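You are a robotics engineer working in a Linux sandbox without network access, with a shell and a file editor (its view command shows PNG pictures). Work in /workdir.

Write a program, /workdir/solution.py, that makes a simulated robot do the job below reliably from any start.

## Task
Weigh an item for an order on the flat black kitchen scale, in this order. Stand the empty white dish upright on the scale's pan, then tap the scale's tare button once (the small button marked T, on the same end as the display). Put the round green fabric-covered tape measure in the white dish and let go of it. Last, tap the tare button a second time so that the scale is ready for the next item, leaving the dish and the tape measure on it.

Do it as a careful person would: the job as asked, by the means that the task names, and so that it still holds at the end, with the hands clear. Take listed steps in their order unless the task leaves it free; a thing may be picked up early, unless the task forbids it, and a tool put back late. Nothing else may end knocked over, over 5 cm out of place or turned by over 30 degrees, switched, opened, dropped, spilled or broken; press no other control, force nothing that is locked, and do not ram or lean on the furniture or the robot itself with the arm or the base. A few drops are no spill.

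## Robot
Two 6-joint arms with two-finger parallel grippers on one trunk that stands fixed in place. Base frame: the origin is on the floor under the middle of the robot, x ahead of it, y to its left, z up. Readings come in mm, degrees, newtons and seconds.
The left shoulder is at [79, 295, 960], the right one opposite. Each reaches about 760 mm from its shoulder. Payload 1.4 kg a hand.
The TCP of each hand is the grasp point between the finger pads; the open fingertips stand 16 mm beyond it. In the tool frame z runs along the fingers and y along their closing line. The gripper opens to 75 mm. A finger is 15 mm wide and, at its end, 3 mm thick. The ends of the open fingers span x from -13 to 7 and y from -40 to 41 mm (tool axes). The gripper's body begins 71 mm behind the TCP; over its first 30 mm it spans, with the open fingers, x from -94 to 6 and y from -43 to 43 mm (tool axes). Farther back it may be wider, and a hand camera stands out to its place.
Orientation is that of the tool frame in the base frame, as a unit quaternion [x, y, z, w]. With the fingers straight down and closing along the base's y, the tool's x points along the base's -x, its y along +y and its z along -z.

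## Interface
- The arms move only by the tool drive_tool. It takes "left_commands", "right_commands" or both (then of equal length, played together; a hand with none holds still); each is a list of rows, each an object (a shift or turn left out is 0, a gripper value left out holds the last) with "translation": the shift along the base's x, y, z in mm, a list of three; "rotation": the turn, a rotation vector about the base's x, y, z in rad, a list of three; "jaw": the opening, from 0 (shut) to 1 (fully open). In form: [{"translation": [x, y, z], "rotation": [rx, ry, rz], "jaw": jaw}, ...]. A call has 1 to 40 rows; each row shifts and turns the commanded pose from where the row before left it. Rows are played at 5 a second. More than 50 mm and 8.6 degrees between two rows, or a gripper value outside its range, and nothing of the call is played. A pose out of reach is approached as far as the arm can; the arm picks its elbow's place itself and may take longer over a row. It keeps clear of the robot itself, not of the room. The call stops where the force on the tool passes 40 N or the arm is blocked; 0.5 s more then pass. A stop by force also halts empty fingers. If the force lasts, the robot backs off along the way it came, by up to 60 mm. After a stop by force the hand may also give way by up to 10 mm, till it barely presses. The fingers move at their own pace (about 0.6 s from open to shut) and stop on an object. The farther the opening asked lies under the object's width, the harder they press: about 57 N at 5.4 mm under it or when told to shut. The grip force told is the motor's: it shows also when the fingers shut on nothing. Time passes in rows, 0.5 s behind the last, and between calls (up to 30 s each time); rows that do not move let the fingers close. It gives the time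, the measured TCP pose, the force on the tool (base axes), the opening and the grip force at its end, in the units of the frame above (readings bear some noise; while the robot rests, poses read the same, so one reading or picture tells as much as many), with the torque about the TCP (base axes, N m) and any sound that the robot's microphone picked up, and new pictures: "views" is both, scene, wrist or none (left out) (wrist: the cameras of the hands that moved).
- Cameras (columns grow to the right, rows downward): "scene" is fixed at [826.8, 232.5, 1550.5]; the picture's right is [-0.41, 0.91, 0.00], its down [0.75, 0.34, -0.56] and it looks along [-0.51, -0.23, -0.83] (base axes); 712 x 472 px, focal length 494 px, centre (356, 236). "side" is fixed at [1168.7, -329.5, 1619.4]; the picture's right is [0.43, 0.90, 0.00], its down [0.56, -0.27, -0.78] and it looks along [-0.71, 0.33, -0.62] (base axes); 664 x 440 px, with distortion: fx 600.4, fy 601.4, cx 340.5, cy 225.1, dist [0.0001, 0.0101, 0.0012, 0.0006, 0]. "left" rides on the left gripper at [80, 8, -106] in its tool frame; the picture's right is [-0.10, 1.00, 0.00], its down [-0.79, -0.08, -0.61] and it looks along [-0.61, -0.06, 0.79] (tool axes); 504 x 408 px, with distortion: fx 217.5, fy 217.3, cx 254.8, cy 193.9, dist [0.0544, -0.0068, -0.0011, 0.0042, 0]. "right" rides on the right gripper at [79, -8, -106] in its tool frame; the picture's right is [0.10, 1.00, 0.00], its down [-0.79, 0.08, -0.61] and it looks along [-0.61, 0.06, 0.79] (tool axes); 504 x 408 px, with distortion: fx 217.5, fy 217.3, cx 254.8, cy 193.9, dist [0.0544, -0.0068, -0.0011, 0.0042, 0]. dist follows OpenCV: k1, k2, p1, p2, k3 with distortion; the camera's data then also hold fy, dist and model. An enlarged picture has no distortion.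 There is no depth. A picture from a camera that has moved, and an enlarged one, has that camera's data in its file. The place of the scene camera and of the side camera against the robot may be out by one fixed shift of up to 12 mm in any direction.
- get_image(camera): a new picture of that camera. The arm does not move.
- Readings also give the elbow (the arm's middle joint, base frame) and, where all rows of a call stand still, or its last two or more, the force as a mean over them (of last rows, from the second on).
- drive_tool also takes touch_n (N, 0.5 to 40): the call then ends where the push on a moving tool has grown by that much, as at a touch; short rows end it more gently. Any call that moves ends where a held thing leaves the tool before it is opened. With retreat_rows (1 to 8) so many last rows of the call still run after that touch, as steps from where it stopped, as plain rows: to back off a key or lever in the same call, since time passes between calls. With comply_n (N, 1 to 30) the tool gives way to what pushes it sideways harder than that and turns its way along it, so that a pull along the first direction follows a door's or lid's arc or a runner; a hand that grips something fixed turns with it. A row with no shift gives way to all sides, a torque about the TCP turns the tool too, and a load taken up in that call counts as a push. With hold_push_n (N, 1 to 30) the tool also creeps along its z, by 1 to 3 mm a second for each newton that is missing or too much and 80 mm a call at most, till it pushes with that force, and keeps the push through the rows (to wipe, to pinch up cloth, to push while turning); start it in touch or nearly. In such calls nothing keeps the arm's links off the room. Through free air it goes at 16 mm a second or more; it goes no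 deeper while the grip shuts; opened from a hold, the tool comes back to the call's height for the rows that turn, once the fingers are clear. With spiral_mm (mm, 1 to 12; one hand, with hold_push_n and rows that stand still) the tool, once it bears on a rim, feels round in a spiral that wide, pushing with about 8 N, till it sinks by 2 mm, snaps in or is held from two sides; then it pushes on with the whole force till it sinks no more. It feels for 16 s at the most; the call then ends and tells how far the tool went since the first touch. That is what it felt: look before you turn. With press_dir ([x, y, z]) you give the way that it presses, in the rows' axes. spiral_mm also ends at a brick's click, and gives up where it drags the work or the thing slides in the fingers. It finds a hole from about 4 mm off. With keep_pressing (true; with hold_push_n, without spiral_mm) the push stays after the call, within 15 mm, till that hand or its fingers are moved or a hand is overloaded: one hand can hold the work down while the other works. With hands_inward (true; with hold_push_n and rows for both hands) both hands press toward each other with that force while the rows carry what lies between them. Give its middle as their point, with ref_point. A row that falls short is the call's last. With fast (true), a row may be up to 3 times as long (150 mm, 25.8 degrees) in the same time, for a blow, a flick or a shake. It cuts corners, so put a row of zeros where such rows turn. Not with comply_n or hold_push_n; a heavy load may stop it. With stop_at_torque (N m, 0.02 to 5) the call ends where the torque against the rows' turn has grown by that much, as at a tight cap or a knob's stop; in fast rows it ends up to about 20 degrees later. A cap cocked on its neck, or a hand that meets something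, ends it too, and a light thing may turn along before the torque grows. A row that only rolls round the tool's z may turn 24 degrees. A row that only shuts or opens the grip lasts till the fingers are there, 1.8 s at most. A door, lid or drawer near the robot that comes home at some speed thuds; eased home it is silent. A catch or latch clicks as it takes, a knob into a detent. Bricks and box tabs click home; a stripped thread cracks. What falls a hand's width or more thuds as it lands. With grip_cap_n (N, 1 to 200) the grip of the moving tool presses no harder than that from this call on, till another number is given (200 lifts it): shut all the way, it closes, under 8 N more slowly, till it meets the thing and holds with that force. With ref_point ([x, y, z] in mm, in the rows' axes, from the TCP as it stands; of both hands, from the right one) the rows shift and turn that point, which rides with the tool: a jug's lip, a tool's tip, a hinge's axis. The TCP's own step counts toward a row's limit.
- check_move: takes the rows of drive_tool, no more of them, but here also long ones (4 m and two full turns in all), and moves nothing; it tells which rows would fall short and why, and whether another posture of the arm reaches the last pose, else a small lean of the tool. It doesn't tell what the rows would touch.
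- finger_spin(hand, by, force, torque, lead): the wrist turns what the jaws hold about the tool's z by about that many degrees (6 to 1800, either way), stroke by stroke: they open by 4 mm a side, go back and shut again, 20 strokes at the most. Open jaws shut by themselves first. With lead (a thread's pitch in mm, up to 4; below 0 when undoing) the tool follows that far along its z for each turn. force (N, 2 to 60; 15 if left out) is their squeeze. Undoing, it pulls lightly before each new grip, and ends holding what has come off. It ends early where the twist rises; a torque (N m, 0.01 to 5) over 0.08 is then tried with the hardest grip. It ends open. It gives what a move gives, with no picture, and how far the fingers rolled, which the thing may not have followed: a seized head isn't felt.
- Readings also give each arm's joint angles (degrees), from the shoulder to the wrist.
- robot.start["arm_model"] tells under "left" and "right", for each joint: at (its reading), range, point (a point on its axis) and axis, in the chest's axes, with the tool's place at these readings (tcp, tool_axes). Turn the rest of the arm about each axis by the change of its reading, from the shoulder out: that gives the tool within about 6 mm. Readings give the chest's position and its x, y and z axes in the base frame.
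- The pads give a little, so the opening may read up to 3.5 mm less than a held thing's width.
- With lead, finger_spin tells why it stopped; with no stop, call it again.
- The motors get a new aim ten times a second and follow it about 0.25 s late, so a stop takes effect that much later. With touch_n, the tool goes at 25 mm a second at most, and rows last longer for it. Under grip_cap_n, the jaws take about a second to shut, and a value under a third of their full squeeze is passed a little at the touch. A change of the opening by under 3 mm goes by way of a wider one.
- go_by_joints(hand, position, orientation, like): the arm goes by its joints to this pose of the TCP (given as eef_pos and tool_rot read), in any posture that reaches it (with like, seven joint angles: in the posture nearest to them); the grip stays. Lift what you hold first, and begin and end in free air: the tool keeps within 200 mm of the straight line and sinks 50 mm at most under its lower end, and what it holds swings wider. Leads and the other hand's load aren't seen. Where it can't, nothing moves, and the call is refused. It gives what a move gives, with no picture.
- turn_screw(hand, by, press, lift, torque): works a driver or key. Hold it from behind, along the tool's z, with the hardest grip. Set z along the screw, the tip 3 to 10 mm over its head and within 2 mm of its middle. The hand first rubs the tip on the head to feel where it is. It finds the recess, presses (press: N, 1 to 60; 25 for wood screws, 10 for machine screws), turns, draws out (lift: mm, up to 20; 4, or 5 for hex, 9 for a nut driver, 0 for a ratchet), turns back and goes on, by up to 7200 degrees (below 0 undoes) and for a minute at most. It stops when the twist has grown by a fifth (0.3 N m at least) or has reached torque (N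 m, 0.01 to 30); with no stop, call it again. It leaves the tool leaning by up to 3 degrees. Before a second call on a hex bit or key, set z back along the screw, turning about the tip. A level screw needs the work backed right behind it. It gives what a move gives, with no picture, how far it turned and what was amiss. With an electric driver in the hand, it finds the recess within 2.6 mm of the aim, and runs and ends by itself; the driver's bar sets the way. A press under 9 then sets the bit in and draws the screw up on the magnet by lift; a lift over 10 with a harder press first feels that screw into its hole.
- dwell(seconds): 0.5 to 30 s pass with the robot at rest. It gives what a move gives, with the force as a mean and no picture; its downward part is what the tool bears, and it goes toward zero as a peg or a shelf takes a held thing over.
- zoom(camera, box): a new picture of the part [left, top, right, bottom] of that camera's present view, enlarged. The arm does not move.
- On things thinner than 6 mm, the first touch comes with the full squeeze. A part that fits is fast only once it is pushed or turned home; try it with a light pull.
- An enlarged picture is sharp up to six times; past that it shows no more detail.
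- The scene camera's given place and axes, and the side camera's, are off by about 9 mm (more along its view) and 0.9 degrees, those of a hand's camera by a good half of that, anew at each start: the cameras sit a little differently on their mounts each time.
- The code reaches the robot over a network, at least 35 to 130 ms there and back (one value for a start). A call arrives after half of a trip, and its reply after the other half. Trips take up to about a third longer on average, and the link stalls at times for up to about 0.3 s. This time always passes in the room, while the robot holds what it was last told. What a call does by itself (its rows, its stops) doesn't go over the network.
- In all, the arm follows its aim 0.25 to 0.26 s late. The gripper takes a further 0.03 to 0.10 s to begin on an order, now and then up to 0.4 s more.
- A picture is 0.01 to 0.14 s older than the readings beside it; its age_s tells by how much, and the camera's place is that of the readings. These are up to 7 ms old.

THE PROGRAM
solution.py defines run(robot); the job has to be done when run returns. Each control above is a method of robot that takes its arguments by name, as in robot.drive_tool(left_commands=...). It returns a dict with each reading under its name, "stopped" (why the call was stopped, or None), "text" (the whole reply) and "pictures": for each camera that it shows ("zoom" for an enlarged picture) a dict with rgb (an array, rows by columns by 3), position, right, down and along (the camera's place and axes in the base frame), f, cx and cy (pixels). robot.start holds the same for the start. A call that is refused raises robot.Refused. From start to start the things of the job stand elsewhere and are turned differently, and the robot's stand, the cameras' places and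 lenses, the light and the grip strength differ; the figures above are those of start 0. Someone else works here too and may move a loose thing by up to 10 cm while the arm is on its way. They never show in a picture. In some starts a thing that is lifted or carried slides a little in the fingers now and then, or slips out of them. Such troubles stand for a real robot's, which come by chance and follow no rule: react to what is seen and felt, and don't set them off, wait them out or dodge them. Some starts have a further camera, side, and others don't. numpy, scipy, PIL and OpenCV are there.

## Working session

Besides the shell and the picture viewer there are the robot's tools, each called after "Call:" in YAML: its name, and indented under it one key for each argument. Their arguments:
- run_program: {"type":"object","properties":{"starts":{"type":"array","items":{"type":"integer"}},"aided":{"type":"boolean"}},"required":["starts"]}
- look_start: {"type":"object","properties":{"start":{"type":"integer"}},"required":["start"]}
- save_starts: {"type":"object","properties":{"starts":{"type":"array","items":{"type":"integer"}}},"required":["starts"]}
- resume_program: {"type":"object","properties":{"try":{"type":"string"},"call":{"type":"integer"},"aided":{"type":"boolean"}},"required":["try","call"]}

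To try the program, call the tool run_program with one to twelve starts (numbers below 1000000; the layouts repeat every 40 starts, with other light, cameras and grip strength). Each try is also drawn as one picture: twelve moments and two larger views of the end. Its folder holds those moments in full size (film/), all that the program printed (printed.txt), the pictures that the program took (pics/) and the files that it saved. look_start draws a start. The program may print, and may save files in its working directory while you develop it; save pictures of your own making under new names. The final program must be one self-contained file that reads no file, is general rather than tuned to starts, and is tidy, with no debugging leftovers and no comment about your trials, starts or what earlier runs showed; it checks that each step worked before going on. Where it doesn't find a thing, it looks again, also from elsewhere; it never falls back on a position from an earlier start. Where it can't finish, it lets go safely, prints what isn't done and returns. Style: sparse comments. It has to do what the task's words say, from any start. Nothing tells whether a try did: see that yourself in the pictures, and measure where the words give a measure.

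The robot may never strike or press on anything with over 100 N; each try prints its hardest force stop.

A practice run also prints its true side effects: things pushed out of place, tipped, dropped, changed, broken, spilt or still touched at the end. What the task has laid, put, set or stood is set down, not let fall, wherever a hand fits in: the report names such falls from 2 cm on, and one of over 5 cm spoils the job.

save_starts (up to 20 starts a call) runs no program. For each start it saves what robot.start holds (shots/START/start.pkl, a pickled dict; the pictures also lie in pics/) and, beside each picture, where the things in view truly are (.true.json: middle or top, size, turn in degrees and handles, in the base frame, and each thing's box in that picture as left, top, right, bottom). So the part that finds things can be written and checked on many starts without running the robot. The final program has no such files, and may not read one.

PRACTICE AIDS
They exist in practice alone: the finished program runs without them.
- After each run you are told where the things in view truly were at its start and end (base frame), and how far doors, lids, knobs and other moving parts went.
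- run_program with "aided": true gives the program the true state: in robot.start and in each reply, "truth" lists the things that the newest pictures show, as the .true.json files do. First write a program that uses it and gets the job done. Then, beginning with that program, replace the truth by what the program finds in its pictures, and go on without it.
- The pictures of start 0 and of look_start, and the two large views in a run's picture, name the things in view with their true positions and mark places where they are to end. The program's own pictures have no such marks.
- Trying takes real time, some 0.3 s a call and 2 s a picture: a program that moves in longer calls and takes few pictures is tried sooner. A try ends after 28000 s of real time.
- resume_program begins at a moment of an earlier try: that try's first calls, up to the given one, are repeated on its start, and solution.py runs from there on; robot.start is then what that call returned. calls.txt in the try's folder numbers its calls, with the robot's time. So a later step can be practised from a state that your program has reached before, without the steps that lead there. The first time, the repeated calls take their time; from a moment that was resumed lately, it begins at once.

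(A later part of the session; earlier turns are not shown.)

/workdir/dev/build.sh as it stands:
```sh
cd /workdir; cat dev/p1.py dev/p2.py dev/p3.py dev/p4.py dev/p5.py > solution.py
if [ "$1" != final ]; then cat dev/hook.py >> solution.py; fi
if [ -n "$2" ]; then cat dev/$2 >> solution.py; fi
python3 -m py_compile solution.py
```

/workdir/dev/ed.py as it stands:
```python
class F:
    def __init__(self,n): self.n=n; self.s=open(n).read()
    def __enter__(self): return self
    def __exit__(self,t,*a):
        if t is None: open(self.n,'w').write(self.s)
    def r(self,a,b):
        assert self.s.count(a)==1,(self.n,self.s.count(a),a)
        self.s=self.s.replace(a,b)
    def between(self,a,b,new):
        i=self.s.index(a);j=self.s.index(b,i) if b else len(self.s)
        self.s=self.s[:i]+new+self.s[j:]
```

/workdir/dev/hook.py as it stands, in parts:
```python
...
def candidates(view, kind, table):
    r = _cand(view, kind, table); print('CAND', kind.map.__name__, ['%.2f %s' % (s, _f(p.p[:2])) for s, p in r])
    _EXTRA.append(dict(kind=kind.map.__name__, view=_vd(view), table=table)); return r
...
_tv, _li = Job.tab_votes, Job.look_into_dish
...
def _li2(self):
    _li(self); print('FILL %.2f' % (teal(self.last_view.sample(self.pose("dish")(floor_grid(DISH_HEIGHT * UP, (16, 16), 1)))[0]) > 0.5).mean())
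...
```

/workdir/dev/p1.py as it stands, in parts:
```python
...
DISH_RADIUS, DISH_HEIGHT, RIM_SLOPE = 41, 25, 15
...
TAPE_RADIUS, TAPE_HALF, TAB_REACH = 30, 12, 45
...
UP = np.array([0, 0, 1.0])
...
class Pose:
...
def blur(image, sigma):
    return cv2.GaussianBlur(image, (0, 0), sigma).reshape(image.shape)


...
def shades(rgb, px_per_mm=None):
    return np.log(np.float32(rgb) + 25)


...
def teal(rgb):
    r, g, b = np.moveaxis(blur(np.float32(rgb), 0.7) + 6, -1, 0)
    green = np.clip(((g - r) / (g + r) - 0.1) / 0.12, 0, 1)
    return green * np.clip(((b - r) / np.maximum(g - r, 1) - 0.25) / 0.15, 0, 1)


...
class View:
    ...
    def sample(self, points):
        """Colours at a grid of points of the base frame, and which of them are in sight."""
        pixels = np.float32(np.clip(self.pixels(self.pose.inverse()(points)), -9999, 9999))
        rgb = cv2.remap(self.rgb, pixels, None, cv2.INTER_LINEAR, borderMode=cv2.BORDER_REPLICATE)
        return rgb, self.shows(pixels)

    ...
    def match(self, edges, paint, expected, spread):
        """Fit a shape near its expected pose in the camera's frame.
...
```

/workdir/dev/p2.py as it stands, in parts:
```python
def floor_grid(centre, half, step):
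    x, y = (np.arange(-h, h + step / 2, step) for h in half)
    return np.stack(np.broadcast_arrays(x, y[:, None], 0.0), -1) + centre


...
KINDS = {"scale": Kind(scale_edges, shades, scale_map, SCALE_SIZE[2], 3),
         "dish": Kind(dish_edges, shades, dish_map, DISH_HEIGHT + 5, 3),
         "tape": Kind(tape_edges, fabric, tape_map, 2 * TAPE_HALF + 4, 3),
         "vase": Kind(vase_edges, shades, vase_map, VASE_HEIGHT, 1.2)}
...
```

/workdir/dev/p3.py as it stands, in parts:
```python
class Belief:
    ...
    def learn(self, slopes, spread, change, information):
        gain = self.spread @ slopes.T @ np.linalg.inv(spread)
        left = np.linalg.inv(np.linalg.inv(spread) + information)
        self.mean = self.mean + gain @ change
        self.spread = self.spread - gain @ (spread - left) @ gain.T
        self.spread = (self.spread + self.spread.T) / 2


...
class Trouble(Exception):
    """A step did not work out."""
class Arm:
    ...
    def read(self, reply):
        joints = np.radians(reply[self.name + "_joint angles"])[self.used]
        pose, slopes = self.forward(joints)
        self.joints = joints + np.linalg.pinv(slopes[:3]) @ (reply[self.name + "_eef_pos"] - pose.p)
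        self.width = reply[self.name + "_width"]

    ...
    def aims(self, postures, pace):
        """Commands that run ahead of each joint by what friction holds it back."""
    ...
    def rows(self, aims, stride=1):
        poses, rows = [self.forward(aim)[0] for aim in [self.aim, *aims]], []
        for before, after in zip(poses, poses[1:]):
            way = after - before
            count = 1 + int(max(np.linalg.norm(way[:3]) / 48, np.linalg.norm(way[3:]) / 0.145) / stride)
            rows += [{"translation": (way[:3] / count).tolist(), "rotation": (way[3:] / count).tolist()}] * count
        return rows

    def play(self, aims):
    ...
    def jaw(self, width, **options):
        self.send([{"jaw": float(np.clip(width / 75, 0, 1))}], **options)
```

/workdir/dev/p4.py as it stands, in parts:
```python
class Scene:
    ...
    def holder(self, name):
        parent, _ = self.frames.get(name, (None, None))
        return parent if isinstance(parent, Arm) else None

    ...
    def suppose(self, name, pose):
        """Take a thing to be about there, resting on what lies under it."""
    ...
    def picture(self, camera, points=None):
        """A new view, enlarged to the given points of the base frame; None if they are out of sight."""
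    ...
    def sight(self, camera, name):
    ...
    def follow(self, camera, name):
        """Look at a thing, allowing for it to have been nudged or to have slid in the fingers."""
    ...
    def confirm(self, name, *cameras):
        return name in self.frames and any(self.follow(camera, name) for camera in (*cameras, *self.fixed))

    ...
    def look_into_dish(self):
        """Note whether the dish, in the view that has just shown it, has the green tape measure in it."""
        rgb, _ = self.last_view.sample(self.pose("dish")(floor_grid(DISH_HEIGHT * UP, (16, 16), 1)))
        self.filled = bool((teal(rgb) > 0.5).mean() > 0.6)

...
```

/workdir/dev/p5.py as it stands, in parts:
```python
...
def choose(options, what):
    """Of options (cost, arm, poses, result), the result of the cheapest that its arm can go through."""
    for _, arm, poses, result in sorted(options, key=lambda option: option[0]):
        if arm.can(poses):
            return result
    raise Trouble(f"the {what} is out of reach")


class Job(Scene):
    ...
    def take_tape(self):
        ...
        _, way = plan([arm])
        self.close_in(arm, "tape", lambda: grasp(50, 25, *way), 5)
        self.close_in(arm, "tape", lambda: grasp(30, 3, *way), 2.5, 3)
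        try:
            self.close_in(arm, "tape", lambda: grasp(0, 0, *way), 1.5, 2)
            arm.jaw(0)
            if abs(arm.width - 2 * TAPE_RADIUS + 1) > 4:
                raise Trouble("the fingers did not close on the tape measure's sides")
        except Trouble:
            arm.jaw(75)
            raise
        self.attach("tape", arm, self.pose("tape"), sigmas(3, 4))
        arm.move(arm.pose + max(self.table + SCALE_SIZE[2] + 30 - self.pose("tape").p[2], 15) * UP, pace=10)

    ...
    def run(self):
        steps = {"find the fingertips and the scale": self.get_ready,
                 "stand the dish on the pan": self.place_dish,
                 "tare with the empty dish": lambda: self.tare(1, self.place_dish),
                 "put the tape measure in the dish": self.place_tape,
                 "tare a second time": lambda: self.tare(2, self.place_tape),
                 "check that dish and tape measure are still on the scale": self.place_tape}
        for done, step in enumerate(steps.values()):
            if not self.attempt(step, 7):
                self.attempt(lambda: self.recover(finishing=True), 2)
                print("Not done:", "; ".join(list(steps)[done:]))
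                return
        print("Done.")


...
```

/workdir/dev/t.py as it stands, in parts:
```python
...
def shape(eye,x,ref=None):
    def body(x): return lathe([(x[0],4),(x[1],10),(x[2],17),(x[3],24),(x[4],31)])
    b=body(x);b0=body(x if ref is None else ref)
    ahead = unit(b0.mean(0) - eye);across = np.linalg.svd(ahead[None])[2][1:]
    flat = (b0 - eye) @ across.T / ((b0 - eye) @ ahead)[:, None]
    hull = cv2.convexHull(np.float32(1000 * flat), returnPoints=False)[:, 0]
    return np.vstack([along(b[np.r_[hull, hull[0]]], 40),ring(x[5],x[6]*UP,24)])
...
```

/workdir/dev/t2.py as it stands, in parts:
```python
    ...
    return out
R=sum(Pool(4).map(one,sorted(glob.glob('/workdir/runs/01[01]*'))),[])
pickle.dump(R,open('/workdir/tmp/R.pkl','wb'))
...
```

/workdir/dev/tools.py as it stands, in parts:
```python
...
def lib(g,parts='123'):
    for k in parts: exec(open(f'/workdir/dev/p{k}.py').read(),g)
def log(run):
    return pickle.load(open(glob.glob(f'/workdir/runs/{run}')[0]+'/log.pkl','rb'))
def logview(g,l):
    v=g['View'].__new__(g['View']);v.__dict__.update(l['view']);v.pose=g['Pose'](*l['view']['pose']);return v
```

```bash
cd /workdir/dev; cat > t3.py <<'E'
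from tools import *
g={};lib(g,'12');globals().update({k:v for k,v in g.items() if k[0]!='_'})
A=[];B=[]
for d in sorted(glob.glob('/workdir/runs/01[01]*')):
    for i,l in enumerate(pickle.load(open(d+'/log.pkl','rb'))):
        if 'dish' not in l['tag'] or l['q']<.42 or np.linalg.norm(l['pose'][0])<230: continue
        v=logview(g,l);rgb,seen=v.sample((v.pose*Pose(*l['pose']))(floor_grid(DISH_HEIGHT*UP,(20,20),1)))
        s=blur(shades(rgb),.7);c=s-s.mean(2,keepdims=True);m=np.median(c,(0,1))
        r=(d[-10:].replace('start',''),i,l['tag'][:4],l['q'],(teal(rgb)>.5).mean(),np.percentile(np.linalg.norm(c-m,axis=2),90),np.linalg.norm(m))
        (A if l['q']>.62 else B).append(r)
a=np.array([r[3:] for r in A if r[4]<.5]);print(len(a));np.set_printoptions(precision=3);print(np.percentile(a,[5,50,95,99],axis=0))
print('odd',['%s#%d %s %.2f g%.2f v%.3f m%.2f'%r for r in A if r[4]<.7 and (r[5]>.06 or r[6]>.22)])
print('low',['%s#%d %s %.2f g%.2f v%.3f m%.2f'%r for r in B if r[4]<.6][:30])
E
python3 t3.py
```

```text
107
[[0.705 0.    0.008 0.016]
 [0.831 0.    0.029 0.069]
 [0.902 0.    0.19  0.439]
 [0.925 0.005 0.266 0.543]]
odd ['10_17#22 righ 0.79 g0.00 v0.076 m0.09', '11_10#10 side 0.81 g0.00 v0.110 m0.13', '11_14#81 left 0.63 g0.00 v0.235 m0.07', '11_14#92 left 0.62 g0.01 v0.242 m0.07', '11_14#122 left 0.63 g0.00 v0.267 m0.06', '011_2#98 righ 0.86 g0.00 v0.140 m0.39', '011_8#104 righ 0.70 g0.00 v0.215 m0.47', '011_9#53 left 0.74 g0.00 v0.211 m0.46', '011_9#67 left 0.62 g0.00 v0.302 m0.02', '011_9#95 righ 0.73 g0.00 v0.054 m0.54', '011_9#127 righ 0.73 g0.00 v0.056 m0.54', '011_9#187 righ 0.77 g0.00 v0.055 m0.55', '011_9#236 righ 0.76 g0.00 v0.055 m0.54']
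low ['11_14#60 side 0.46 g0.00 v0.410 m0.02', '11_14#70 left 0.58 g0.00 v0.222 m0.07', '11_14#77 side 0.45 g0.00 v0.404 m0.02', '11_14#80 left 0.60 g0.00 v0.404 m0.05', '11_14#84 left 0.44 g0.00 v0.243 m0.07', '11_14#90 scen 0.45 g0.01 v0.353 m0.03', '11_14#91 side 0.46 g0.00 v0.401 m0.02', '11_14#98 scen 0.45 g0.01 v0.345 m0.02', '11_14#99 side 0.47 g0.00 v0.400 m0.02', '11_14#106 side 0.45 g0.00 v0.407 m0.02', '11_14#108 left 0.45 g0.00 v0.172 m0.07', '11_14#114 side 0.46 g0.00 v0.405 m0.02', '11_14#115 left 0.60 g0.01 v0.229 m0.07', '11_14#121 side 0.46 g0.00 v0.409 m0.02', '011_2#54 side 0.49 g0.24 v0.255 m0.18', '011_2#56 side 0.50 g0.24 v0.255 m0.18', '011_2#59 left 0.44 g0.00 v0.683 m0.09', '011_2#66 left 0.48 g0.00 v0.235 m0.06', '011_2#74 side 0.49 g0.23 v0.261 m0.18', '011_2#77 left 0.47 g0.00 v0.344 m0.01', '011_2#80 left 0.46 g0.00 v0.152 m0.06', '011_2#84 side 0.49 g0.23 v0.258 m0.18', '011_2#87 side 0.51 g0.24 v0.258 m0.18', '011_2#91 scen 0.43 g0.00 v0.396 m0.07', '011_2#94 side 0.48 g0.23 v0.256 m0.18', '011_2#96 side 0.52 g0.23 v0.256 m0.18', '011_2#103 side 0.47 g0.23 v0.257 m0.18', '011_2#105 side 0.51 g0.24 v0.253 m0.18', '011_8#66 side 0.50 g0.00 v0.325 m0.04', '011_8#74 righ 0.52 g0.01 v0.461 m0.02']
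```

```bash
cd /workdir/dev; python3 - <<'E'
from ed import F
with F('p2.py') as f:
    f.s+='''

def dish_contents(view):
    """What the dish that was fitted in the view holds; None if it is only something of a like shape."""
    rgb, _ = view.sample((view.pose * view.fit)(floor_grid(DISH_HEIGHT * UP, (20, 20), 1)))
    if (teal(rgb)[4:-4, 4:-4] > 0.5).mean() > 0.6:
        return "tape"
    layers = blur(shades(rgb), 0.7)
    tint = layers - layers.mean(2, keepdims=True)
    usual = np.median(tint, (0, 1))
    plain = np.percentile(np.linalg.norm(tint - usual, axis=2), 90) < 0.13 and np.linalg.norm(usual) < 0.32
    return "nothing" if plain else None
'''
with F('p1.py') as f:
    f.r("        self.open = np.ones(self.rgb.shape[:2], np.uint8)\n","        self.open, self.fit = np.ones(self.rgb.shape[:2], np.uint8), None\n")
with F('p4.py') as f:
    f.r("""        pose, information, agreement = view.match(edges, paint, expected, spread)
        change = pose - expected
""","""        view.fit, information, agreement = view.match(edges, paint, expected, spread)
        change = view.fit - expected
""")
    f.between("    def confirm(","    def tab_votes",'''    def confirm(self, name, cameras):
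        return name in self.frames and any(self.follow(camera, name) for camera in cameras)

    def search(self, name, cameras, within=None):
        kinds = [KINDS[name]] + [KINDS["tape"]] * (name == "dish" and self.filled)
        before = self.pose(name) if name in self.frames else None
        for camera, kind in product(cameras, kinds):
            view, found = self.picture(camera, within), []
            for score, pose in candidates(view, kind, self.table) if view else []:
                self.suppose(name, pose)
                agreement, lesson = self.sight(camera, name)
                if agreement > 0.62 and (name != "dish" or dish_contents(self.last_view)):
                    found.append((score + 2 * agreement, pose, lesson, self.last_view))
            if found:
                _, pose, lesson, self.last_view = max(found, key=lambda entry: entry[0])
                self.suppose(name, pose)
                self.belief.learn(*lesson)
                return True
        self.frames.pop(name, None)
        if before:
            self.suppose(name, before)
        return False

''')
    f.between("    def look_into_dish(","    def survey","")
with F('p5.py') as f:
    f.r("""        if self.confirm(name) or self.search(name, [*self.fixed, *self.arms]):
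""","""        if any(self.confirm(name, cameras) or self.search(name, cameras) for cameras in (self.fixed, self.arms)):
""")
    f.r('''            self.look_into_dish()
''','''            self.filled = dish_contents(self.last_view) == "tape"
''')
    f.r('self.confirm("dish", arm.name)','self.confirm("dish", [arm.name, *self.fixed])')
with F('hook.py') as f:
    f.r("_tv, _li = Job.tab_votes, Job.look_into_dish","_tv, _li = Job.tab_votes, dish_contents")
    f.between("def _li2(self):","def _phase",'''def dish_contents(v):
    r = _li(v); print('FILL', {'tape': '+', 'nothing': '0.00', None: '?'}[r]); return r
Job.tab_votes = _tv2
''')
E
cat > drop.py <<'E'


_send = Arm.send
_DROP = {}
def _send2(self, rows, **o):
    ph = _CTX.get('phase')
    job = _CTX.get('job')
    if ph in ('put_dish', 'put_tape') and ph not in _DROP and len(rows) > 7 and job.holder(ph[4:]):
        _DROP[ph] = k = int(np.random.default_rng().uniform(0.15, 0.95) * len(rows))
        _send(self, rows[:k]); self.jaw(self.width + 14); self.jaw(0)
        self.aim = self.joints
        raise Trouble('TEST DROP %d/%d' % (k, len(rows)))
    return _send(self, rows, **o)
Arm.send = _send2
E
sh build.sh dev drop.py
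```

```text
(no output)
```

Call:
run_program:
  starts: [2,8,9,14,59,53]
  aided: true

```text
start 2: the program ran to its end; ended at 288 s after 302 calls; force stops 0; side effects: none; picture: runs/012_start2/film.png
truly, at the start (base frame, mm): glazed bead dish middle [334.0, 58.0, 772.0], turned 156.0 degrees; kitchen scale pan top [515.0, -51.0, 778.0], turned -45.0 degrees; kitchen scale tare button middle [480.0, -163.0, 779.0], slid to -0.0 (shut 0.0, open 2.0); fabric covered tape measure middle [649.0, 132.0, 790.0], turned -105.0 degrees; kitchen scale middle [502.0, -64.0, 769.0], turned -45.0 degrees; resin pendant middle [422.0, 289.0, 763.0], turned -15.0 degrees; resin pendant middle [398.0, 331.0, 763.0], turned -40.0 degrees; resin pendant middle [357.0, 355.0, 763.0], turned -65.0 degrees; long beading needle middle [627.0, 82.0, 826.0], turned -108.0 degrees; glue tube cap middle [592.0, 84.0, 770.0], turned -4.0 degrees; long beading needle middle [628.0, 82.0, 826.0], turned -108.0 degrees; long beading needle middle [631.0, 83.0, 827.0], turned -108.0 degrees; glue tube cap middle [608.0, 92.0, 770.0], turned -3.0 degrees; small flowered vase middle [634.0, 72.0, 789.0], turned -105.0 degrees; tool drawer middle [331.0, 218.0, 641.0], slid to 0.0 (shut 0.0, open 320.0); round nose pliers handle middle [521.0, 268.0, 764.0], turned to -0.0 degrees (shut 0.0, open 13.0)
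truly, at the end (base frame, mm): glazed bead dish middle [515.0, -53.0, 790.0], turned 151.0 degrees; kitchen scale pan top [515.0, -51.0, 778.0], turned -45.0 degrees; kitchen scale tare button middle [480.0, -163.0, 779.0], slid to -0.0 (shut 0.0, open 2.0); fabric covered tape measure middle [515.0, -52.0, 796.0], turned -153.0 degrees; resin pendant middle [357.0, 355.0, 763.0], turned -65.0 degrees; resin pendant middle [398.0, 331.0, 763.0], turned -40.0 degrees; resin pendant middle [422.0, 289.0, 763.0], turned -15.0 degrees; silver bangle middle [311.0, 431.0, 763.0], turned -45.0 degrees; spinner switch middle [543.0, 365.0, 802.0], turned to -20.0 degrees (shut -20.0, open 20.0); brass ring middle [244.0, 449.0, 762.0], turned -45.0 degrees; round nose pliers handle middle [521.0, 268.0, 764.0], turned to -0.0 degrees (shut 0.0, open 13.0); round nose pliers middle [546.0, 280.0, 764.0], turned -37.0 degrees; curing lamp start button middle [508.0, 515.0, 827.0], slid to -0.0 (shut 0.0, open 2.0); clear spinner bowl middle [594.0, 410.0, 822.0], turned -45.0 degrees; measuring jug middle [191.0, 552.0, 832.0], turned 140.0 degrees; spinner turntable middle [594.0, 410.0, 801.0], turned to 0.0 degrees (shut 0.0, open 360.0)
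truly, parts that move: kitchen scale tare button slides from 0 (shut) to 2 (open) mm: -0 at the start, -0 to -0 on the way, -0 at the end; tool drawer slides from 0 (shut) to 320 (open) mm: 0 at the start, 0 to 0 on the way, 0 at the end; round nose pliers handle turns from 0 (shut) to 13 (open) degrees: -0 at the start, -0 to -0 on the way, -0 at the end; spinner switch turns from -20 (shut) to 20 (open) degrees: -20 at the start, -20 to -20 on the way, -20 at the end; curing lamp start button slides from 0 (shut) to 2 (open) mm: -0 at the start, -0 to -0 on the way, -0 at the end; spinner turntable turns from 0 (shut) to 360 (open) degrees: 0 at the start, 0 to 0 on the way, 0 at the end; tape measure rewind button slides from 0 (shut) to 1 (open) mm: -0 at the start, -0 to -0 on the way, -0 at the end; tape measure pull tab slides from 0 (shut) to 1500 (open) mm: 0 at the start, 0 to 0 on the way, 0 at the end

start 8: the program ran to its end; ended at 241 s after 255 calls; force stops 0; side effects: none; picture: runs/012_start8/film.png
truly, at the start (base frame, mm): glazed bead dish middle [271.0, 66.0, 772.0], turned -28.0 degrees; kitchen scale pan top [515.0, -51.0, 778.0], turned -45.0 degrees; kitchen scale tare button middle [480.0, -163.0, 779.0], slid to -0.0 (shut 0.0, open 2.0); fabric covered tape measure middle [649.0, 132.0, 790.0], turned -105.0 degrees; kitchen scale middle [502.0, -63.0, 769.0], turned -45.0 degrees; resin pendant middle [422.0, 289.0, 763.0], turned -15.0 degrees; resin pendant middle [398.0, 331.0, 763.0], turned -40.0 degrees; resin pendant middle [356.0, 355.0, 763.0], turned -65.0 degrees; round nose pliers handle middle [521.0, 268.0, 764.0], turned to -0.0 degrees (shut 0.0, open 13.0); round nose pliers middle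 [545.0, 280.0, 764.0], turned -37.0 degrees; long beading needle middle [627.0, 82.0, 826.0], turned -108.0 degrees; long beading needle middle [628.0, 82.0, 826.0], turned -108.0 degrees; small glue tube middle [594.0, 122.0, 771.0], turned -4.0 degrees; long beading needle middle [629.0, 82.0, 827.0], turned -107.0 degrees; tool drawer middle [331.0, 218.0, 641.0], slid to 0.0 (shut 0.0, open 320.0); long beading needle middle [631.0, 83.0, 827.0], turned -108.0 degrees
truly, at the end (base frame, mm): glazed bead dish middle [514.0, -52.0, 790.0], turned -60.0 degrees; kitchen scale pan top [515.0, -51.0, 778.0], turned -45.0 degrees; kitchen scale tare button middle [480.0, -163.0, 779.0], slid to -0.0 (shut 0.0, open 2.0); fabric covered tape measure middle [515.0, -55.0, 796.0], turned -141.0 degrees; resin pendant middle [356.0, 355.0, 763.0], turned -65.0 degrees; resin pendant middle [398.0, 331.0, 763.0], turned -40.0 degrees; resin pendant middle [422.0, 289.0, 763.0], turned -15.0 degrees; silver bangle middle [311.0, 431.0, 763.0], turned -45.0 degrees; spinner switch middle [543.0, 365.0, 802.0], turned to -20.0 degrees (shut -20.0, open 20.0); round nose pliers handle middle [521.0, 268.0, 764.0], turned to -0.0 degrees (shut 0.0, open 13.0); brass ring middle [244.0, 449.0, 762.0], turned -45.0 degrees; round nose pliers middle [545.0, 280.0, 764.0], turned -37.0 degrees; curing lamp start button middle [508.0, 516.0, 827.0], slid to -0.0 (shut 0.0, open 2.0); clear spinner bowl middle [594.0, 410.0, 822.0], turned -45.0 degrees; measuring jug middle [191.0, 552.0, 832.0], turned 140.0 degrees; spinner turntable middle [594.0, 410.0, 801.0], turned to 0.0 degrees (shut 0.0, open 360.0)
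truly, parts that move: kitchen scale tare button slides from 0 (shut) to 2 (open) mm: -0 at the start, -0 to -0 on the way, -0 at the end; round nose pliers handle turns from 0 (shut) to 13 (open) degrees: -0 at the start, -0 to -0 on the way, -0 at the end; tool drawer slides from 0 (shut) to 320 (open) mm: 0 at the start, 0 to 0 on the way, 0 at the end; spinner switch turns from -20 (shut) to 20 (open) degrees: -20 at the start, -20 to -20 on the way, -20 at the end; curing lamp start button slides from 0 (shut) to 2 (open) mm: -0 at the start, -0 to -0 on the way, -0 at the end; spinner turntable turns from 0 (shut) to 360 (open) degrees: 0 at the start, 0 to 0 on the way, 0 at the end; tape measure rewind button slides from 0 (shut) to 1 (open) mm: -0 at the start, -0 to -0 on the way, -0 at the end; tape measure pull tab slides from 0 (shut) to 1500 (open) mm: 0 at the start, 0 to 0.1 on the way, -0 at the end

start 9: the program ran to its end; ended at 318 s after 294 calls; force stops 0; side effects: none; picture: runs/012_start9/film.png
truly, at the start (base frame, mm): glazed bead dish middle [385.0, 156.0, 772.0], turned 12.0 degrees; kitchen scale pan top [515.0, 20.0, 778.0], turned -45.0 degrees; kitchen scale tare button middle [480.0, -93.0, 779.0], slid to -0.0 (shut 0.0, open 2.0); fabric covered tape measure middle [649.0, 202.0, 790.0], turned -105.0 degrees; kitchen scale middle [502.0, 7.0, 769.0], turned -45.0 degrees; resin pendant middle [422.0, 360.0, 763.0], turned -15.0 degrees; resin pendant middle [398.0, 401.0, 763.0], turned -40.0 degrees; resin pendant middle [357.0, 426.0, 763.0], turned -65.0 degrees; round nose pliers handle middle [521.0, 339.0, 764.0], turned to -0.0 degrees (shut 0.0, open 13.0); long beading needle middle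 [627.0, 152.0, 826.0], turned -108.0 degrees; glue tube cap middle [592.0, 155.0, 770.0], turned -4.0 degrees; long beading needle middle [628.0, 153.0, 826.0], turned -108.0 degrees; long beading needle middle [629.0, 153.0, 827.0], turned -107.0 degrees; tool drawer middle [331.0, 289.0, 641.0], slid to 0.0 (shut 0.0, open 320.0); small glue tube middle [594.0, 193.0, 771.0], turned -4.0 degrees; long beading needle middle [631.0, 154.0, 827.0], turned -108.0 degrees
truly, at the end (base frame, mm): glazed bead dish middle [519.0, 15.0, 790.0], turned -1.0 degrees; kitchen scale pan top [515.0, 20.0, 778.0], turned -45.0 degrees; kitchen scale tare button middle [480.0, -93.0, 779.0], slid to -0.0 (shut 0.0, open 2.0); fabric covered tape measure middle [520.0, 14.0, 796.0], turned -146.0 degrees; resin pendant middle [422.0, 360.0, 763.0], turned -15.0 degrees; resin pendant middle [398.0, 401.0, 763.0], turned -40.0 degrees; resin pendant middle [357.0, 426.0, 763.0], turned -65.0 degrees; round nose pliers handle middle [521.0, 339.0, 764.0], turned to -0.0 degrees (shut 0.0, open 13.0); silver bangle middle [311.0, 502.0, 763.0], turned -45.0 degrees; round nose pliers middle [546.0, 351.0, 764.0], turned -37.0 degrees; spinner switch middle [543.0, 436.0, 802.0], turned to -20.0 degrees (shut -20.0, open 20.0); brass ring middle [244.0, 520.0, 762.0], turned -45.0 degrees; tool drawer middle [331.0, 289.0, 641.0], slid to 0.0 (shut 0.0, open 320.0); small glue tube middle [594.0, 193.0, 771.0], turned -3.0 degrees; clear spinner bowl middle [594.0, 481.0, 822.0], turned -45.0 degrees; long beading needle middle [627.0, 152.0, 826.0], turned -108.0 degrees
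truly, parts that move: kitchen scale tare button slides from 0 (shut) to 2 (open) mm: -0 at the start, -0 to -0 on the way, -0 at the end; round nose pliers handle turns from 0 (shut) to 13 (open) degrees: -0 at the start, -0 to -0 on the way, -0 at the end; tool drawer slides from 0 (shut) to 320 (open) mm: 0 at the start, 0 to 0 on the way, 0 at the end; spinner switch turns from -20 (shut) to 20 (open) degrees: -20 at the start, -20 to -20 on the way, -20 at the end; tape measure rewind button slides from 0 (shut) to 1 (open) mm: -0 at the start, -0 to -0 on the way, -0 at the end; tape measure pull tab slides from 0 (shut) to 1500 (open) mm: 0 at the start, 0 to 0 on the way, 0 at the end

start 14: the program ran to its end; ended at 275 s after 288 calls; force stops 0; side effects: none; picture: runs/012_start14/film.png
truly, at the start (base frame, mm): glazed bead dish middle [334.0, 90.0, 772.0], turned 7.0 degrees; kitchen scale pan top [479.0, -86.0, 778.0], turned -45.0 degrees; kitchen scale tare button middle [445.0, -199.0, 779.0], slid to -0.0 (shut 0.0, open 2.0); fabric covered tape measure middle [614.0, 96.0, 790.0], turned -105.0 degrees; resin pendant middle [387.0, 254.0, 763.0], turned -15.0 degrees; kitchen scale middle [467.0, -99.0, 769.0], turned -45.0 degrees; resin pendant middle [363.0, 295.0, 763.0], turned -40.0 degrees; round nose pliers handle middle [486.0, 233.0, 764.0], turned to -0.0 degrees (shut 0.0, open 13.0); resin pendant middle [321.0, 320.0, 763.0], turned -65.0 degrees; round nose pliers middle [510.0, 245.0, 764.0], turned -37.0 degrees; small glue tube middle [559.0, 87.0, 771.0], turned -4.0 degrees; long beading needle middle [591.0, 46.0, 826.0], turned -108.0 degrees; long beading needle middle [592.0, 47.0,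 826.0], turned -108.0 degrees; long beading needle middle [593.0, 46.0, 827.0], turned -107.0 degrees; glue tube cap middle [557.0, 49.0, 770.0], turned -4.0 degrees; long beading needle middle [596.0, 48.0, 827.0], turned -108.0 degrees
truly, at the end (base frame, mm): glazed bead dish middle [481.0, -86.0, 790.0], turned 0.0 degrees; kitchen scale pan top [480.0, -86.0, 778.0], turned -45.0 degrees; kitchen scale tare button middle [445.0, -199.0, 779.0], slid to -0.0 (shut 0.0, open 2.0); fabric covered tape measure middle [481.0, -87.0, 796.0], turned -142.0 degrees; resin pendant middle [363.0, 295.0, 763.0], turned -40.0 degrees; resin pendant middle [321.0, 320.0, 763.0], turned -65.0 degrees; resin pendant middle [387.0, 254.0, 763.0], turned -15.0 degrees; spinner switch middle [508.0, 330.0, 802.0], turned to -20.0 degrees (shut -20.0, open 20.0); silver bangle middle [276.0, 396.0, 763.0], turned -45.0 degrees; round nose pliers handle middle [486.0, 233.0, 764.0], turned to -0.0 degrees (shut 0.0, open 13.0); round nose pliers middle [510.0, 245.0, 764.0], turned -37.0 degrees; curing lamp start button middle [473.0, 480.0, 827.0], slid to -0.0 (shut 0.0, open 2.0); clear spinner bowl middle [559.0, 375.0, 822.0], turned -45.0 degrees; brass ring middle [209.0, 414.0, 762.0], turned -45.0 degrees; spinner turntable middle [559.0, 375.0, 801.0], turned to 0.0 degrees (shut 0.0, open 360.0); electric bead spinner middle [549.0, 365.0, 778.0], turned -45.0 degrees
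truly, parts that move: kitchen scale tare button slides from 0 (shut) to 2 (open) mm: -0 at the start, -0 to -0 on the way, -0 at the end; round nose pliers handle turns from 0 (shut) to 13 (open) degrees: -0 at the start, -0 to -0 on the way, -0 at the end; spinner switch turns from -20 (shut) to 20 (open) degrees: -20 at the start, -20 to -20 on the way, -20 at the end; curing lamp start button slides from 0 (shut) to 2 (open) mm: -0 at the start, -0 to -0 on the way, -0 at the end; spinner turntable turns from 0 (shut) to 360 (open) degrees: 0 at the start, 0 to 0 on the way, 0 at the end; tool drawer slides from 0 (shut) to 320 (open) mm: 0 at the start, 0 to 0 on the way, 0 at the end; tape measure rewind button slides from 0 (shut) to 1 (open) mm: -0 at the start, -0 to 0.1 on the way, -0 at the end; tape measure pull tab slides from 0 (shut) to 1500 (open) mm: 0 at the start, 0 to 0 on the way, 0 at the end

start 59: the program ran to its end; ended at 407 s after 416 calls; force stops 0; side effects: vase tipped; needle was pushed out of place; vase was pushed out of place; needle was pushed out of place; needle was pushed out of place; needle was pushed out of place; picture: runs/012_start59/film.png
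truly, at the start (base frame, mm): glazed bead dish middle [387.0, 191.0, 772.0], turned -138.0 degrees; kitchen scale pan top [550.0, -15.0, 778.0], turned -45.0 degrees; kitchen scale tare button middle [516.0, -128.0, 779.0], slid to -0.0 (shut 0.0, open 2.0); fabric covered tape measure middle [685.0, 167.0, 790.0], turned -105.0 degrees; resin pendant middle [458.0, 324.0, 763.0], turned -15.0 degrees; resin pendant middle [392.0, 390.0, 763.0], turned -65.0 degrees; resin pendant middle [433.0, 366.0, 763.0], turned -40.0 degrees; kitchen scale middle [537.0, -28.0, 769.0], turned -45.0 degrees; silver bangle middle [346.0, 467.0, 763.0], turned -45.0 degrees; round nose pliers handle middle [557.0, 304.0, 764.0], turned to -0.0 degrees (shut 0.0, open 13.0); brass ring middle [279.0, 484.0, 762.0], turned -45.0 degrees; round nose pliers middle [581.0, 316.0, 764.0], turned -37.0 degrees; tool drawer middle [367.0, 254.0, 641.0], slid to 0.0 (shut 0.0, open 320.0); spinner switch middle [578.0, 401.0, 802.0], turned to -20.0 degrees (shut -20.0, open 20.0); measuring jug middle [226.0, 587.0, 832.0], turned 140.0 degrees; small glue tube middle [630.0, 158.0, 771.0], turned -4.0 degrees
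truly, at the end (base frame, mm): glazed bead dish middle [551.0, -16.0, 790.0], turned -144.0 degrees; kitchen scale pan top [550.0, -15.0, 778.0], turned -45.0 degrees; kitchen scale tare button middle [516.0, -128.0, 779.0], slid to -0.0 (shut 0.0, open 2.0); fabric covered tape measure middle [701.0, 144.0, 790.0], turned -123.0 degrees; resin pendant middle [392.0, 390.0, 763.0], turned -65.0 degrees; resin pendant middle [433.0, 366.0, 763.0], turned -40.0 degrees; resin pendant middle [458.0, 324.0, 763.0], turned -15.0 degrees; silver bangle middle [346.0, 467.0, 763.0], turned -45.0 degrees; brass ring middle [279.0, 484.0, 762.0], turned -45.0 degrees; round nose pliers handle middle [557.0, 304.0, 764.0], turned to -0.0 degrees (shut 0.0, open 13.0); spinner switch middle [578.0, 401.0, 802.0], turned to -20.0 degrees (shut -20.0, open 20.0); round nose pliers middle [581.0, 316.0, 764.0], turned -37.0 degrees; measuring jug middle [226.0, 587.0, 832.0], turned 140.0 degrees; tool drawer middle [367.0, 254.0, 641.0], slid to 0.0 (shut 0.0, open 320.0); curing lamp start button middle [544.0, 551.0, 827.0], slid to -0.0 (shut 0.0, open 2.0); clear spinner bowl middle [629.0, 446.0, 822.0], turned -45.0 degrees
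truly, parts that move: kitchen scale tare button slides from 0 (shut) to 2 (open) mm: -0 at the start, -0 to -0 on the way, -0 at the end; round nose pliers handle turns from 0 (shut) to 13 (open) degrees: -0 at the start, -0 to -0 on the way, -0 at the end; tool drawer slides from 0 (shut) to 320 (open) mm: 0 at the start, 0 to 0 on the way, 0 at the end; spinner switch turns from -20 (shut) to 20 (open) degrees: -20 at the start, -20 to -20 on the way, -20 at the end; curing lamp start button slides from 0 (shut) to 2 (open) mm: -0 at the start, -0 to -0 on the way, -0 at the end; tape measure rewind button slides from 0 (shut) to 1 (open) mm: -0 at the start, -0 to -0 on the way, -0 at the end; tape measure pull tab slides from 0 (shut) to 1500 (open) mm: 0 at the start, 0 to 0 on the way, 0 at the end

start 53: the program ran to its end; ended at 277 s after 287 calls; force stops 0; side effects: none; picture: runs/012_start53/film.png
truly, at the start (base frame, mm): glazed bead dish middle [294.0, 120.0, 772.0], turned -131.0 degrees; kitchen scale pan top [515.0, -51.0, 778.0], turned -45.0 degrees; kitchen scale tare button middle [480.0, -163.0, 779.0], slid to -0.0 (shut 0.0, open 2.0); fabric covered tape measure middle [649.0, 132.0, 790.0], turned -105.0 degrees; kitchen scale middle [502.0, -64.0, 769.0], turned -45.0 degrees; resin pendant middle [422.0, 289.0, 763.0], turned -15.0 degrees; resin pendant middle [398.0, 331.0, 763.0], turned -40.0 degrees; resin pendant middle [357.0, 355.0, 763.0], turned -65.0 degrees; round nose pliers handle middle [521.0, 268.0, 764.0], turned to -0.0 degrees (shut 0.0, open 13.0); silver bangle middle [311.0, 431.0, 763.0], turned -45.0 degrees; round nose pliers middle [546.0, 280.0, 764.0], turned -37.0 degrees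; brass ring middle [244.0, 449.0, 762.0], turned -45.0 degrees; tool drawer middle [331.0, 218.0, 641.0], slid to 0.0 (shut 0.0, open 320.0); spinner switch middle [543.0, 365.0, 802.0], turned to -20.0 degrees (shut -20.0, open 20.0); small glue tube middle [594.0, 122.0, 771.0], turned -4.0 degrees; long beading needle middle [628.0, 82.0, 826.0], turned -108.0 degrees
truly, at the end (base frame, mm): glazed bead dish middle [518.0, -50.0, 790.0], turned -147.0 degrees; kitchen scale pan top [515.0, -51.0, 778.0], turned -45.0 degrees; kitchen scale tare button middle [480.0, -163.0, 779.0], slid to -0.0 (shut 0.0, open 2.0); fabric covered tape measure middle [649.0, 132.0, 790.0], turned -105.0 degrees; resin pendant middle [357.0, 355.0, 763.0], turned -65.0 degrees; resin pendant middle [398.0, 331.0, 763.0], turned -40.0 degrees; resin pendant middle [422.0, 289.0, 763.0], turned -15.0 degrees; silver bangle middle [311.0, 431.0, 763.0], turned -45.0 degrees; spinner switch middle [543.0, 365.0, 802.0], turned to -20.0 degrees (shut -20.0, open 20.0); brass ring middle [244.0, 449.0, 762.0], turned -45.0 degrees; round nose pliers handle middle [521.0, 268.0, 764.0], turned to -0.0 degrees (shut 0.0, open 13.0); round nose pliers middle [546.0, 280.0, 764.0], turned -37.0 degrees; curing lamp start button middle [508.0, 515.0, 827.0], slid to -0.0 (shut 0.0, open 2.0); clear spinner bowl middle [594.0, 410.0, 822.0], turned -45.0 degrees; measuring jug middle [191.0, 552.0, 832.0], turned 140.0 degrees; spinner turntable middle [594.0, 410.0, 801.0], turned to 0.0 degrees (shut 0.0, open 360.0)
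truly, parts that move: kitchen scale tare button slides from 0 (shut) to 2 (open) mm: -0 at the start, -0 to -0 on the way, -0 at the end; round nose pliers handle turns from 0 (shut) to 13 (open) degrees: -0 at the start, -0 to -0 on the way, -0 at the end; tool drawer slides from 0 (shut) to 320 (open) mm: 0 at the start, 0 to 0 on the way, 0 at the end; spinner switch turns from -20 (shut) to 20 (open) degrees: -20 at the start, -20 to -20 on the way, -20 at the end; curing lamp start button slides from 0 (shut) to 2 (open) mm: -0 at the start, -0 to -0 on the way, -0 at the end; spinner turntable turns from 0 (shut) to 360 (open) degrees: 0 at the start, 0 to 0 on the way, 0 at the end
```

```bash
cd /workdir/dev; cat > brief.py <<'E'
# brief.py RUNGLOB [q] : one compact line per run; with q also the weak matches
import sys,glob,re
for d in sorted(glob.glob('/workdir/runs/'+sys.argv[1])):
    out=[d.split('/')[-1]]
    txt=open(d+'/printed.txt').read()
    for l in txt.split('\n'):
        m=re.match(r'#(\d+) (.*) q=([\d.]+) d=(.*) chi=(\d+)',l)
        if m:
            last=m[1]
            if len(sys.argv)>2 and (float(m[3])<.6 or int(m[5])>25) and m[2][0]!='s': out.append('#%s %s %s x%s;'%(m[1],m[2],m[3][1:],m[5]))
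        elif l.startswith('==') and 'let_go' not in l and 'recover' not in l: out.append('|'+l.split()[1])
        elif l.startswith('PLAN tape'): out.append(re.sub(r'PLAN .*?(l|r)(?:eft|ight) cost (\S+) rank (\d+) az (\S+) lean (\S+).*',r'(\1 c\2 \4/\5)',l))
        elif l.startswith('DISPLAY'): out.append('D%.0f'%float(l.split()[1]))
        elif l.startswith('FILL ?'): out.append('F?')
        elif l.startswith('NOTE'): out.append('click' if l.strip().endswith("['heard: click'] click") else l[:140])
        elif l.startswith(('Trouble','Done','Not done')): out.append('**#'+last+' '+l.replace('Trouble: ','').replace('the ','')[:70])
    t=' '.join(out);print(t if len(t)<1100 else t[:900]+' ... '+t[-150:])
    if 'CRASH' in txt: print(txt[txt.index('CRASH'):].split(' state')[0][-600:])
E
python3 brief.py '012*'; grep -n 'TRUE vase' ../runs/012_start59/printed.txt | head -5
```

```text
012_start14 |take_dish |put_dish **#14 TEST DROP 8/16 |put_dish **#20 dish is not where it was |take_dish |put_dish |tare D38 click D28 |take_tape (l c5.0 -53/54) (l c4.2 -53/54) |put_tape **#63 TEST DROP 5/21 |put_tape **#69 tape is not where it was |take_tape (l c-1.3 -20/50) (l c-1.4 -20/47) |put_tape |tare **#104 hand does not get to scale |tare D32 click D28 **#113 Done.
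012_start2 |take_dish |put_dish **#14 TEST DROP 7/16 |put_dish **#20 dish is not where it was |take_dish **#37 hand does not get to dish |take_dish |put_dish |tare D39 click D28 |take_tape (l c7.2 -55/54) (l c7.3 -55/54) |put_tape **#77 TEST DROP 11/23 |put_tape **#83 tape is not where it was |take_tape (l c-2.0 -16/44) (l c-2.0 -15/44) |put_tape |tare D39 click D29 **#118 Done.
012_start53 |take_dish |put_dish **#10 TEST DROP 8/18 |put_dish **#16 dish is not where it was |take_dish |put_dish |tare **#40 hand does not get to scale |tare **#47 hand does not get to scale |tare **#55 hand does not get to scale |tare **#63 hand does not get to scale |tare **#68 hand does not get to scale |tare **#77 hand does not get to scale |tare **#82 hand does not get to scale **#82 Not done: tare with empty dish; put tape measure in dish; tare a secon
012_start59 |take_dish |put_dish **#11 TEST DROP 10/19 |put_dish **#17 dish is not where it was |take_dish |put_dish |tare D34 click D28 |take_tape (l c6.6 -54/54) (l c6.5 -54/54) **#58 hand does not get to tape |take_tape (l c6.1 -54/54) (l c6.1 -54/54) **#73 hand does not get to tape |take_tape (l c5.9 -54/54) (l c6.1 -54/54) **#88 hand does not get to tape |take_tape (l c5.9 -54/54) (l c6.2 -54/54) **#104 hand does not get to tape |take_tape (l c12.8 -62/56) (l c13.6 -62/56) **#119 hand does not get to tape |take_tape (l c13.0 -62/56) (l c13.6 -62/56) **#135 hand does not get to tape |take_tape (l c21.8 -59/56) (l c20.4 31/56) **#150 hand does not get to tape **#150 Not done: put tape measure in dish; tare a second time; check that dis
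012_start8 |take_dish |put_dish **#11 TEST DROP 15/18 |put_dish **#17 dish is not where it was |take_dish |put_dish |tare D40 click D29 |take_tape (l c4.9 -54/54) (l c5.2 -54/54) |put_tape **#57 TEST DROP 7/23 |put_tape **#63 tape is not where it was |take_tape (l c-1.5 -15/47) (l c-1.5 -15/47) |put_tape |tare D40 click D28 **#105 Done.
012_start9 |take_dish **#10 dish is not where it was |take_dish |put_dish **#21 TEST DROP 11/19 |put_dish **#27 dish is not where it was |take_dish |put_dish |tare D38 click D28 |take_tape (l c5.8 -55/54) (l c5.7 -55/54) |put_tape **#74 TEST DROP 16/21 |put_tape **#80 tape is not where it was |take_tape (l c-2.0 -22/47) (l c-2.0 -22/47) |put_tape |tare D40 click D28 **#117 Done.
64:  TRUE vase [669 107 789] 0 -105.0
763:  TRUE vase [676 97 791] 31 -105.0
767:  TRUE vase [676 97 791] 32 -106.0
772:  TRUE vase [677 97 791] 32 -106.0
778:  TRUE vase [678 102 782] 89 -131.0
```

```bash
cd /workdir/dev; awk '/== tare/{f=1} f' ../runs/012_start53/printed.txt | grep -v 'check\|^ c\|->' | cut -c1-90 | sed -n '5,32p' | tr -s ' '; echo; awk '/== take_tape/{f=1} f' ../runs/012_start59/printed.txt | grep -v 'check\|->' | cut -c1-90 | grep -m1 -B26 Trouble | tr -s ' '
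```

```text
PLAN tare button right cost 496.3 rank 0 az 18 lean 10 [[18.0, 10.0]] t=0.0
 move right [486 -161 877] err [6.0 4.4 -2.0] q [18 45 64 62 89 -1]
#36 right scale q=0.95 d=[2 -1 1 0 0 -0] chi=0
 move right [486 -161 822] err [5.6 2.5 3.1] q [18 48 73 51 89 -1]
 move right [486 -161 822] err [6.0 0.8 3.6] q [17 48 72 51 88 -1]
 move right [486 -161 822] err [5.6 1.3 3.1] q [17 47 73 51 88 -1]
 move right [486 -161 822] err [6.6 1.4 3.2] q [17 47 73 51 88 -1]
#37 right scale q=0.96 d=[-1 1 -0 -0 -0 -0] chi=1
 move right [486 -161 822] err [6.0 1.8 3.0] q [17 47 73 51 88 -1]
 move right [486 -161 822] err [5.8 1.4 3.0] q [17 47 73 51 88 -1]
 move right [486 -161 822] err [5.9 1.3 3.0] q [17 47 73 51 88 -1]
 move right [486 -161 822] err [5.9 1.3 3.1] q [17 47 73 51 88 -1]
#38 right scale q=0.94 d=[-1 0 -0 -0 -0 0] chi=0
 move right [486 -162 822] err [6.0 2.0 2.9] q [17 47 73 51 88 -1]
 move right [486 -162 822] err [6.0 2.0 2.9] q [17 47 73 51 88 -1]
 move right [486 -162 822] err [6.5 1.0 3.2] q [17 47 73 51 88 -1]
 move right [486 -162 822] err [5.5 2.4 3.2] q [17 47 73 51 88 -1]
#39 right scale q=0.93 d=[2 -0 -0 -0 0 -0] chi=1
 move right [486 -161 822] err [5.7 1.3 3.3] q [17 47 73 51 88 -1]
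 move right [486 -161 822] err [5.7 1.7 3.4] q [17 47 73 51 88 -1]
 move right [486 -161 822] err [5.7 1.7 3.5] q [17 47 73 51 88 -1]
 move right [486 -161 822] err [6.1 1.6 4.8] q [17 47 73 51 88 -1]
#40 right scale q=0.93 d=[0 0 0 -0 0 -0] chi=0
Trouble: the hand does not get to the scale
== recover call 114
 move right [483 -162 906] err [3.5 0.8 1.6] q [17 42 62 66 88 -1]
 move right [340 -300 972] err [6.5 3.5 2.6] q [0 -1 106 61 89 -1]
== tare call 116

 move left [658 194 797] err [2.3 -3.2 0.9] q [3 63 61 14 51 -38]
 c137 t=141 left rows=1 w=71.2 g=0 F=[12 -1 -2]
 move left [658 194 797] err [4.2 -1.8 2.4] q [2 63 61 14 50 -38]
 c138 t=142 left rows=1 w=71.2 g=0 F=[1 -0 -2]
 move left [658 194 797] err [3.1 -0.2 2.1] q [2 63 61 15 50 -38]
 c139 t=143 left rows=1 w=71.2 g=0 F=[6 -0 -2]
 move left [658 194 797] err [4.5 -0.3 3.4] q [2 63 61 14 50 -38]
#56 left tape q=0.72 d=[3 2 -3 -0 0 0] chi=3
 c141 t=144 left rows=1 w=71.2 g=0 F=[8 -1 -2]
 move left [658 196 797] err [5.4 0.3 5.2] q [2 63 61 14 50 -38]
 c142 t=145 left rows=1 w=71.2 g=0 F=[10 0 -3]
 move left [658 196 797] err [5.0 0.1 5.4] q [2 63 61 14 50 -38]
 c143 t=146 left rows=1 w=71.2 g=0 F=[8 0 -2]
 move left [658 196 797] err [4.9 -0.3 5.6] q [2 63 61 14 50 -38]
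 c144 t=147 left rows=1 w=71.2 g=0 F=[10 -1 -3]
 move left [658 196 797] err [5.3 0.5 6.1] q [2 62 61 14 50 -38]
#57 left tape q=0.85 d=[0 -0 -0 -0 -0 0] chi=0
 c146 t=148 left rows=1 w=71.2 g=0 F=[13 1 -2]
 move left [657 196 797] err [4.5 -0.2 5.9] q [2 62 62 14 50 -38]
 c147 t=149 left rows=1 w=71.2 g=0 F=[8 -1 -1]
 move left [657 196 797] err [4.4 1.0 5.5] q [2 62 62 14 50 -38]
 c148 t=150 left rows=1 w=71.2 g=0 F=[4 0 -2]
 move left [657 196 797] err [3.7 -0.2 5.7] q [2 62 62 14 50 -38]
 c149 t=150 left rows=1 w=71.2 g=0 F=[4 -0 -2]
 move left [657 196 797] err [3.7 -0.3 5.7] q [2 62 62 14 50 -38]
#58 left tape q=0.85 d=[-1 0 1 -0 0 -0] chi=1
Trouble: the hand does not get to the tape
```

```bash
cd /workdir/dev; for f in ../runs/01[012]*/printed.txt; do awk '/== put_dish/{f=1} /== let_go|TEST|Trouble/{f=0} f' $f | grep -o 'w=[0-9.]* g=[56]'; done | sort | uniq -c | sort -k2 | head -5 | tr '\n' ' '; python3 - <<'E'
from ed import F
with F('p3.py') as f:
    f.r("""        self.play(self.aims(postures[1:], pace))
""","""        self.play(self.aims(postures[1:], pace))
        # The command itself cannot be read: where a long move ends tells how far off its record is.
        self.aim = self.aim + 0.5 * (abs(self.posture - postures[0]) > 0.02) * (self.posture - postures[-1])
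""")
with F('p4.py') as f:
    f.r("""    @property
    def table(self):""",'''    def slipped(self, name):
        arm = self.holder(name)
        return arm is not None and arm.width < {"dish": 0.7, "tape": 1.5 * TAPE_RADIUS}[name]

    @property
    def table(self):''')
    f.r("""        for slack, least in ((1.5, 0.44), (8, 0.58)):
""","""        if self.slipped(name):
            return False
        for slack, least in ((1.5, 0.46), (8, 0.58)):
""")
with F('p5.py') as f:
    f.r("""            if arm and (finishing or not self.follow(arm.name, name)):
                if arm.width > 1:
""","""            if not arm:
                continue
            arm.jaw(0)
            if finishing or not self.follow(arm.name, name):
                if not self.slipped(name):
""")
    f.r("""                options.append((cost, arm, poses, (arm, way)))
            return choose(options, "tape measure")""","""                if room > -7:
                    options.append((cost, arm, poses, (arm, way)))
            return choose(options, "tape measure")""")
E
sh build.sh dev drop.py
```

```text
     11 w=2.0 g=6       6 w=2.9 g=5      12 w=3.4 g=5       7 w=3.6 g=5       1 w=3.6 g=6 
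```

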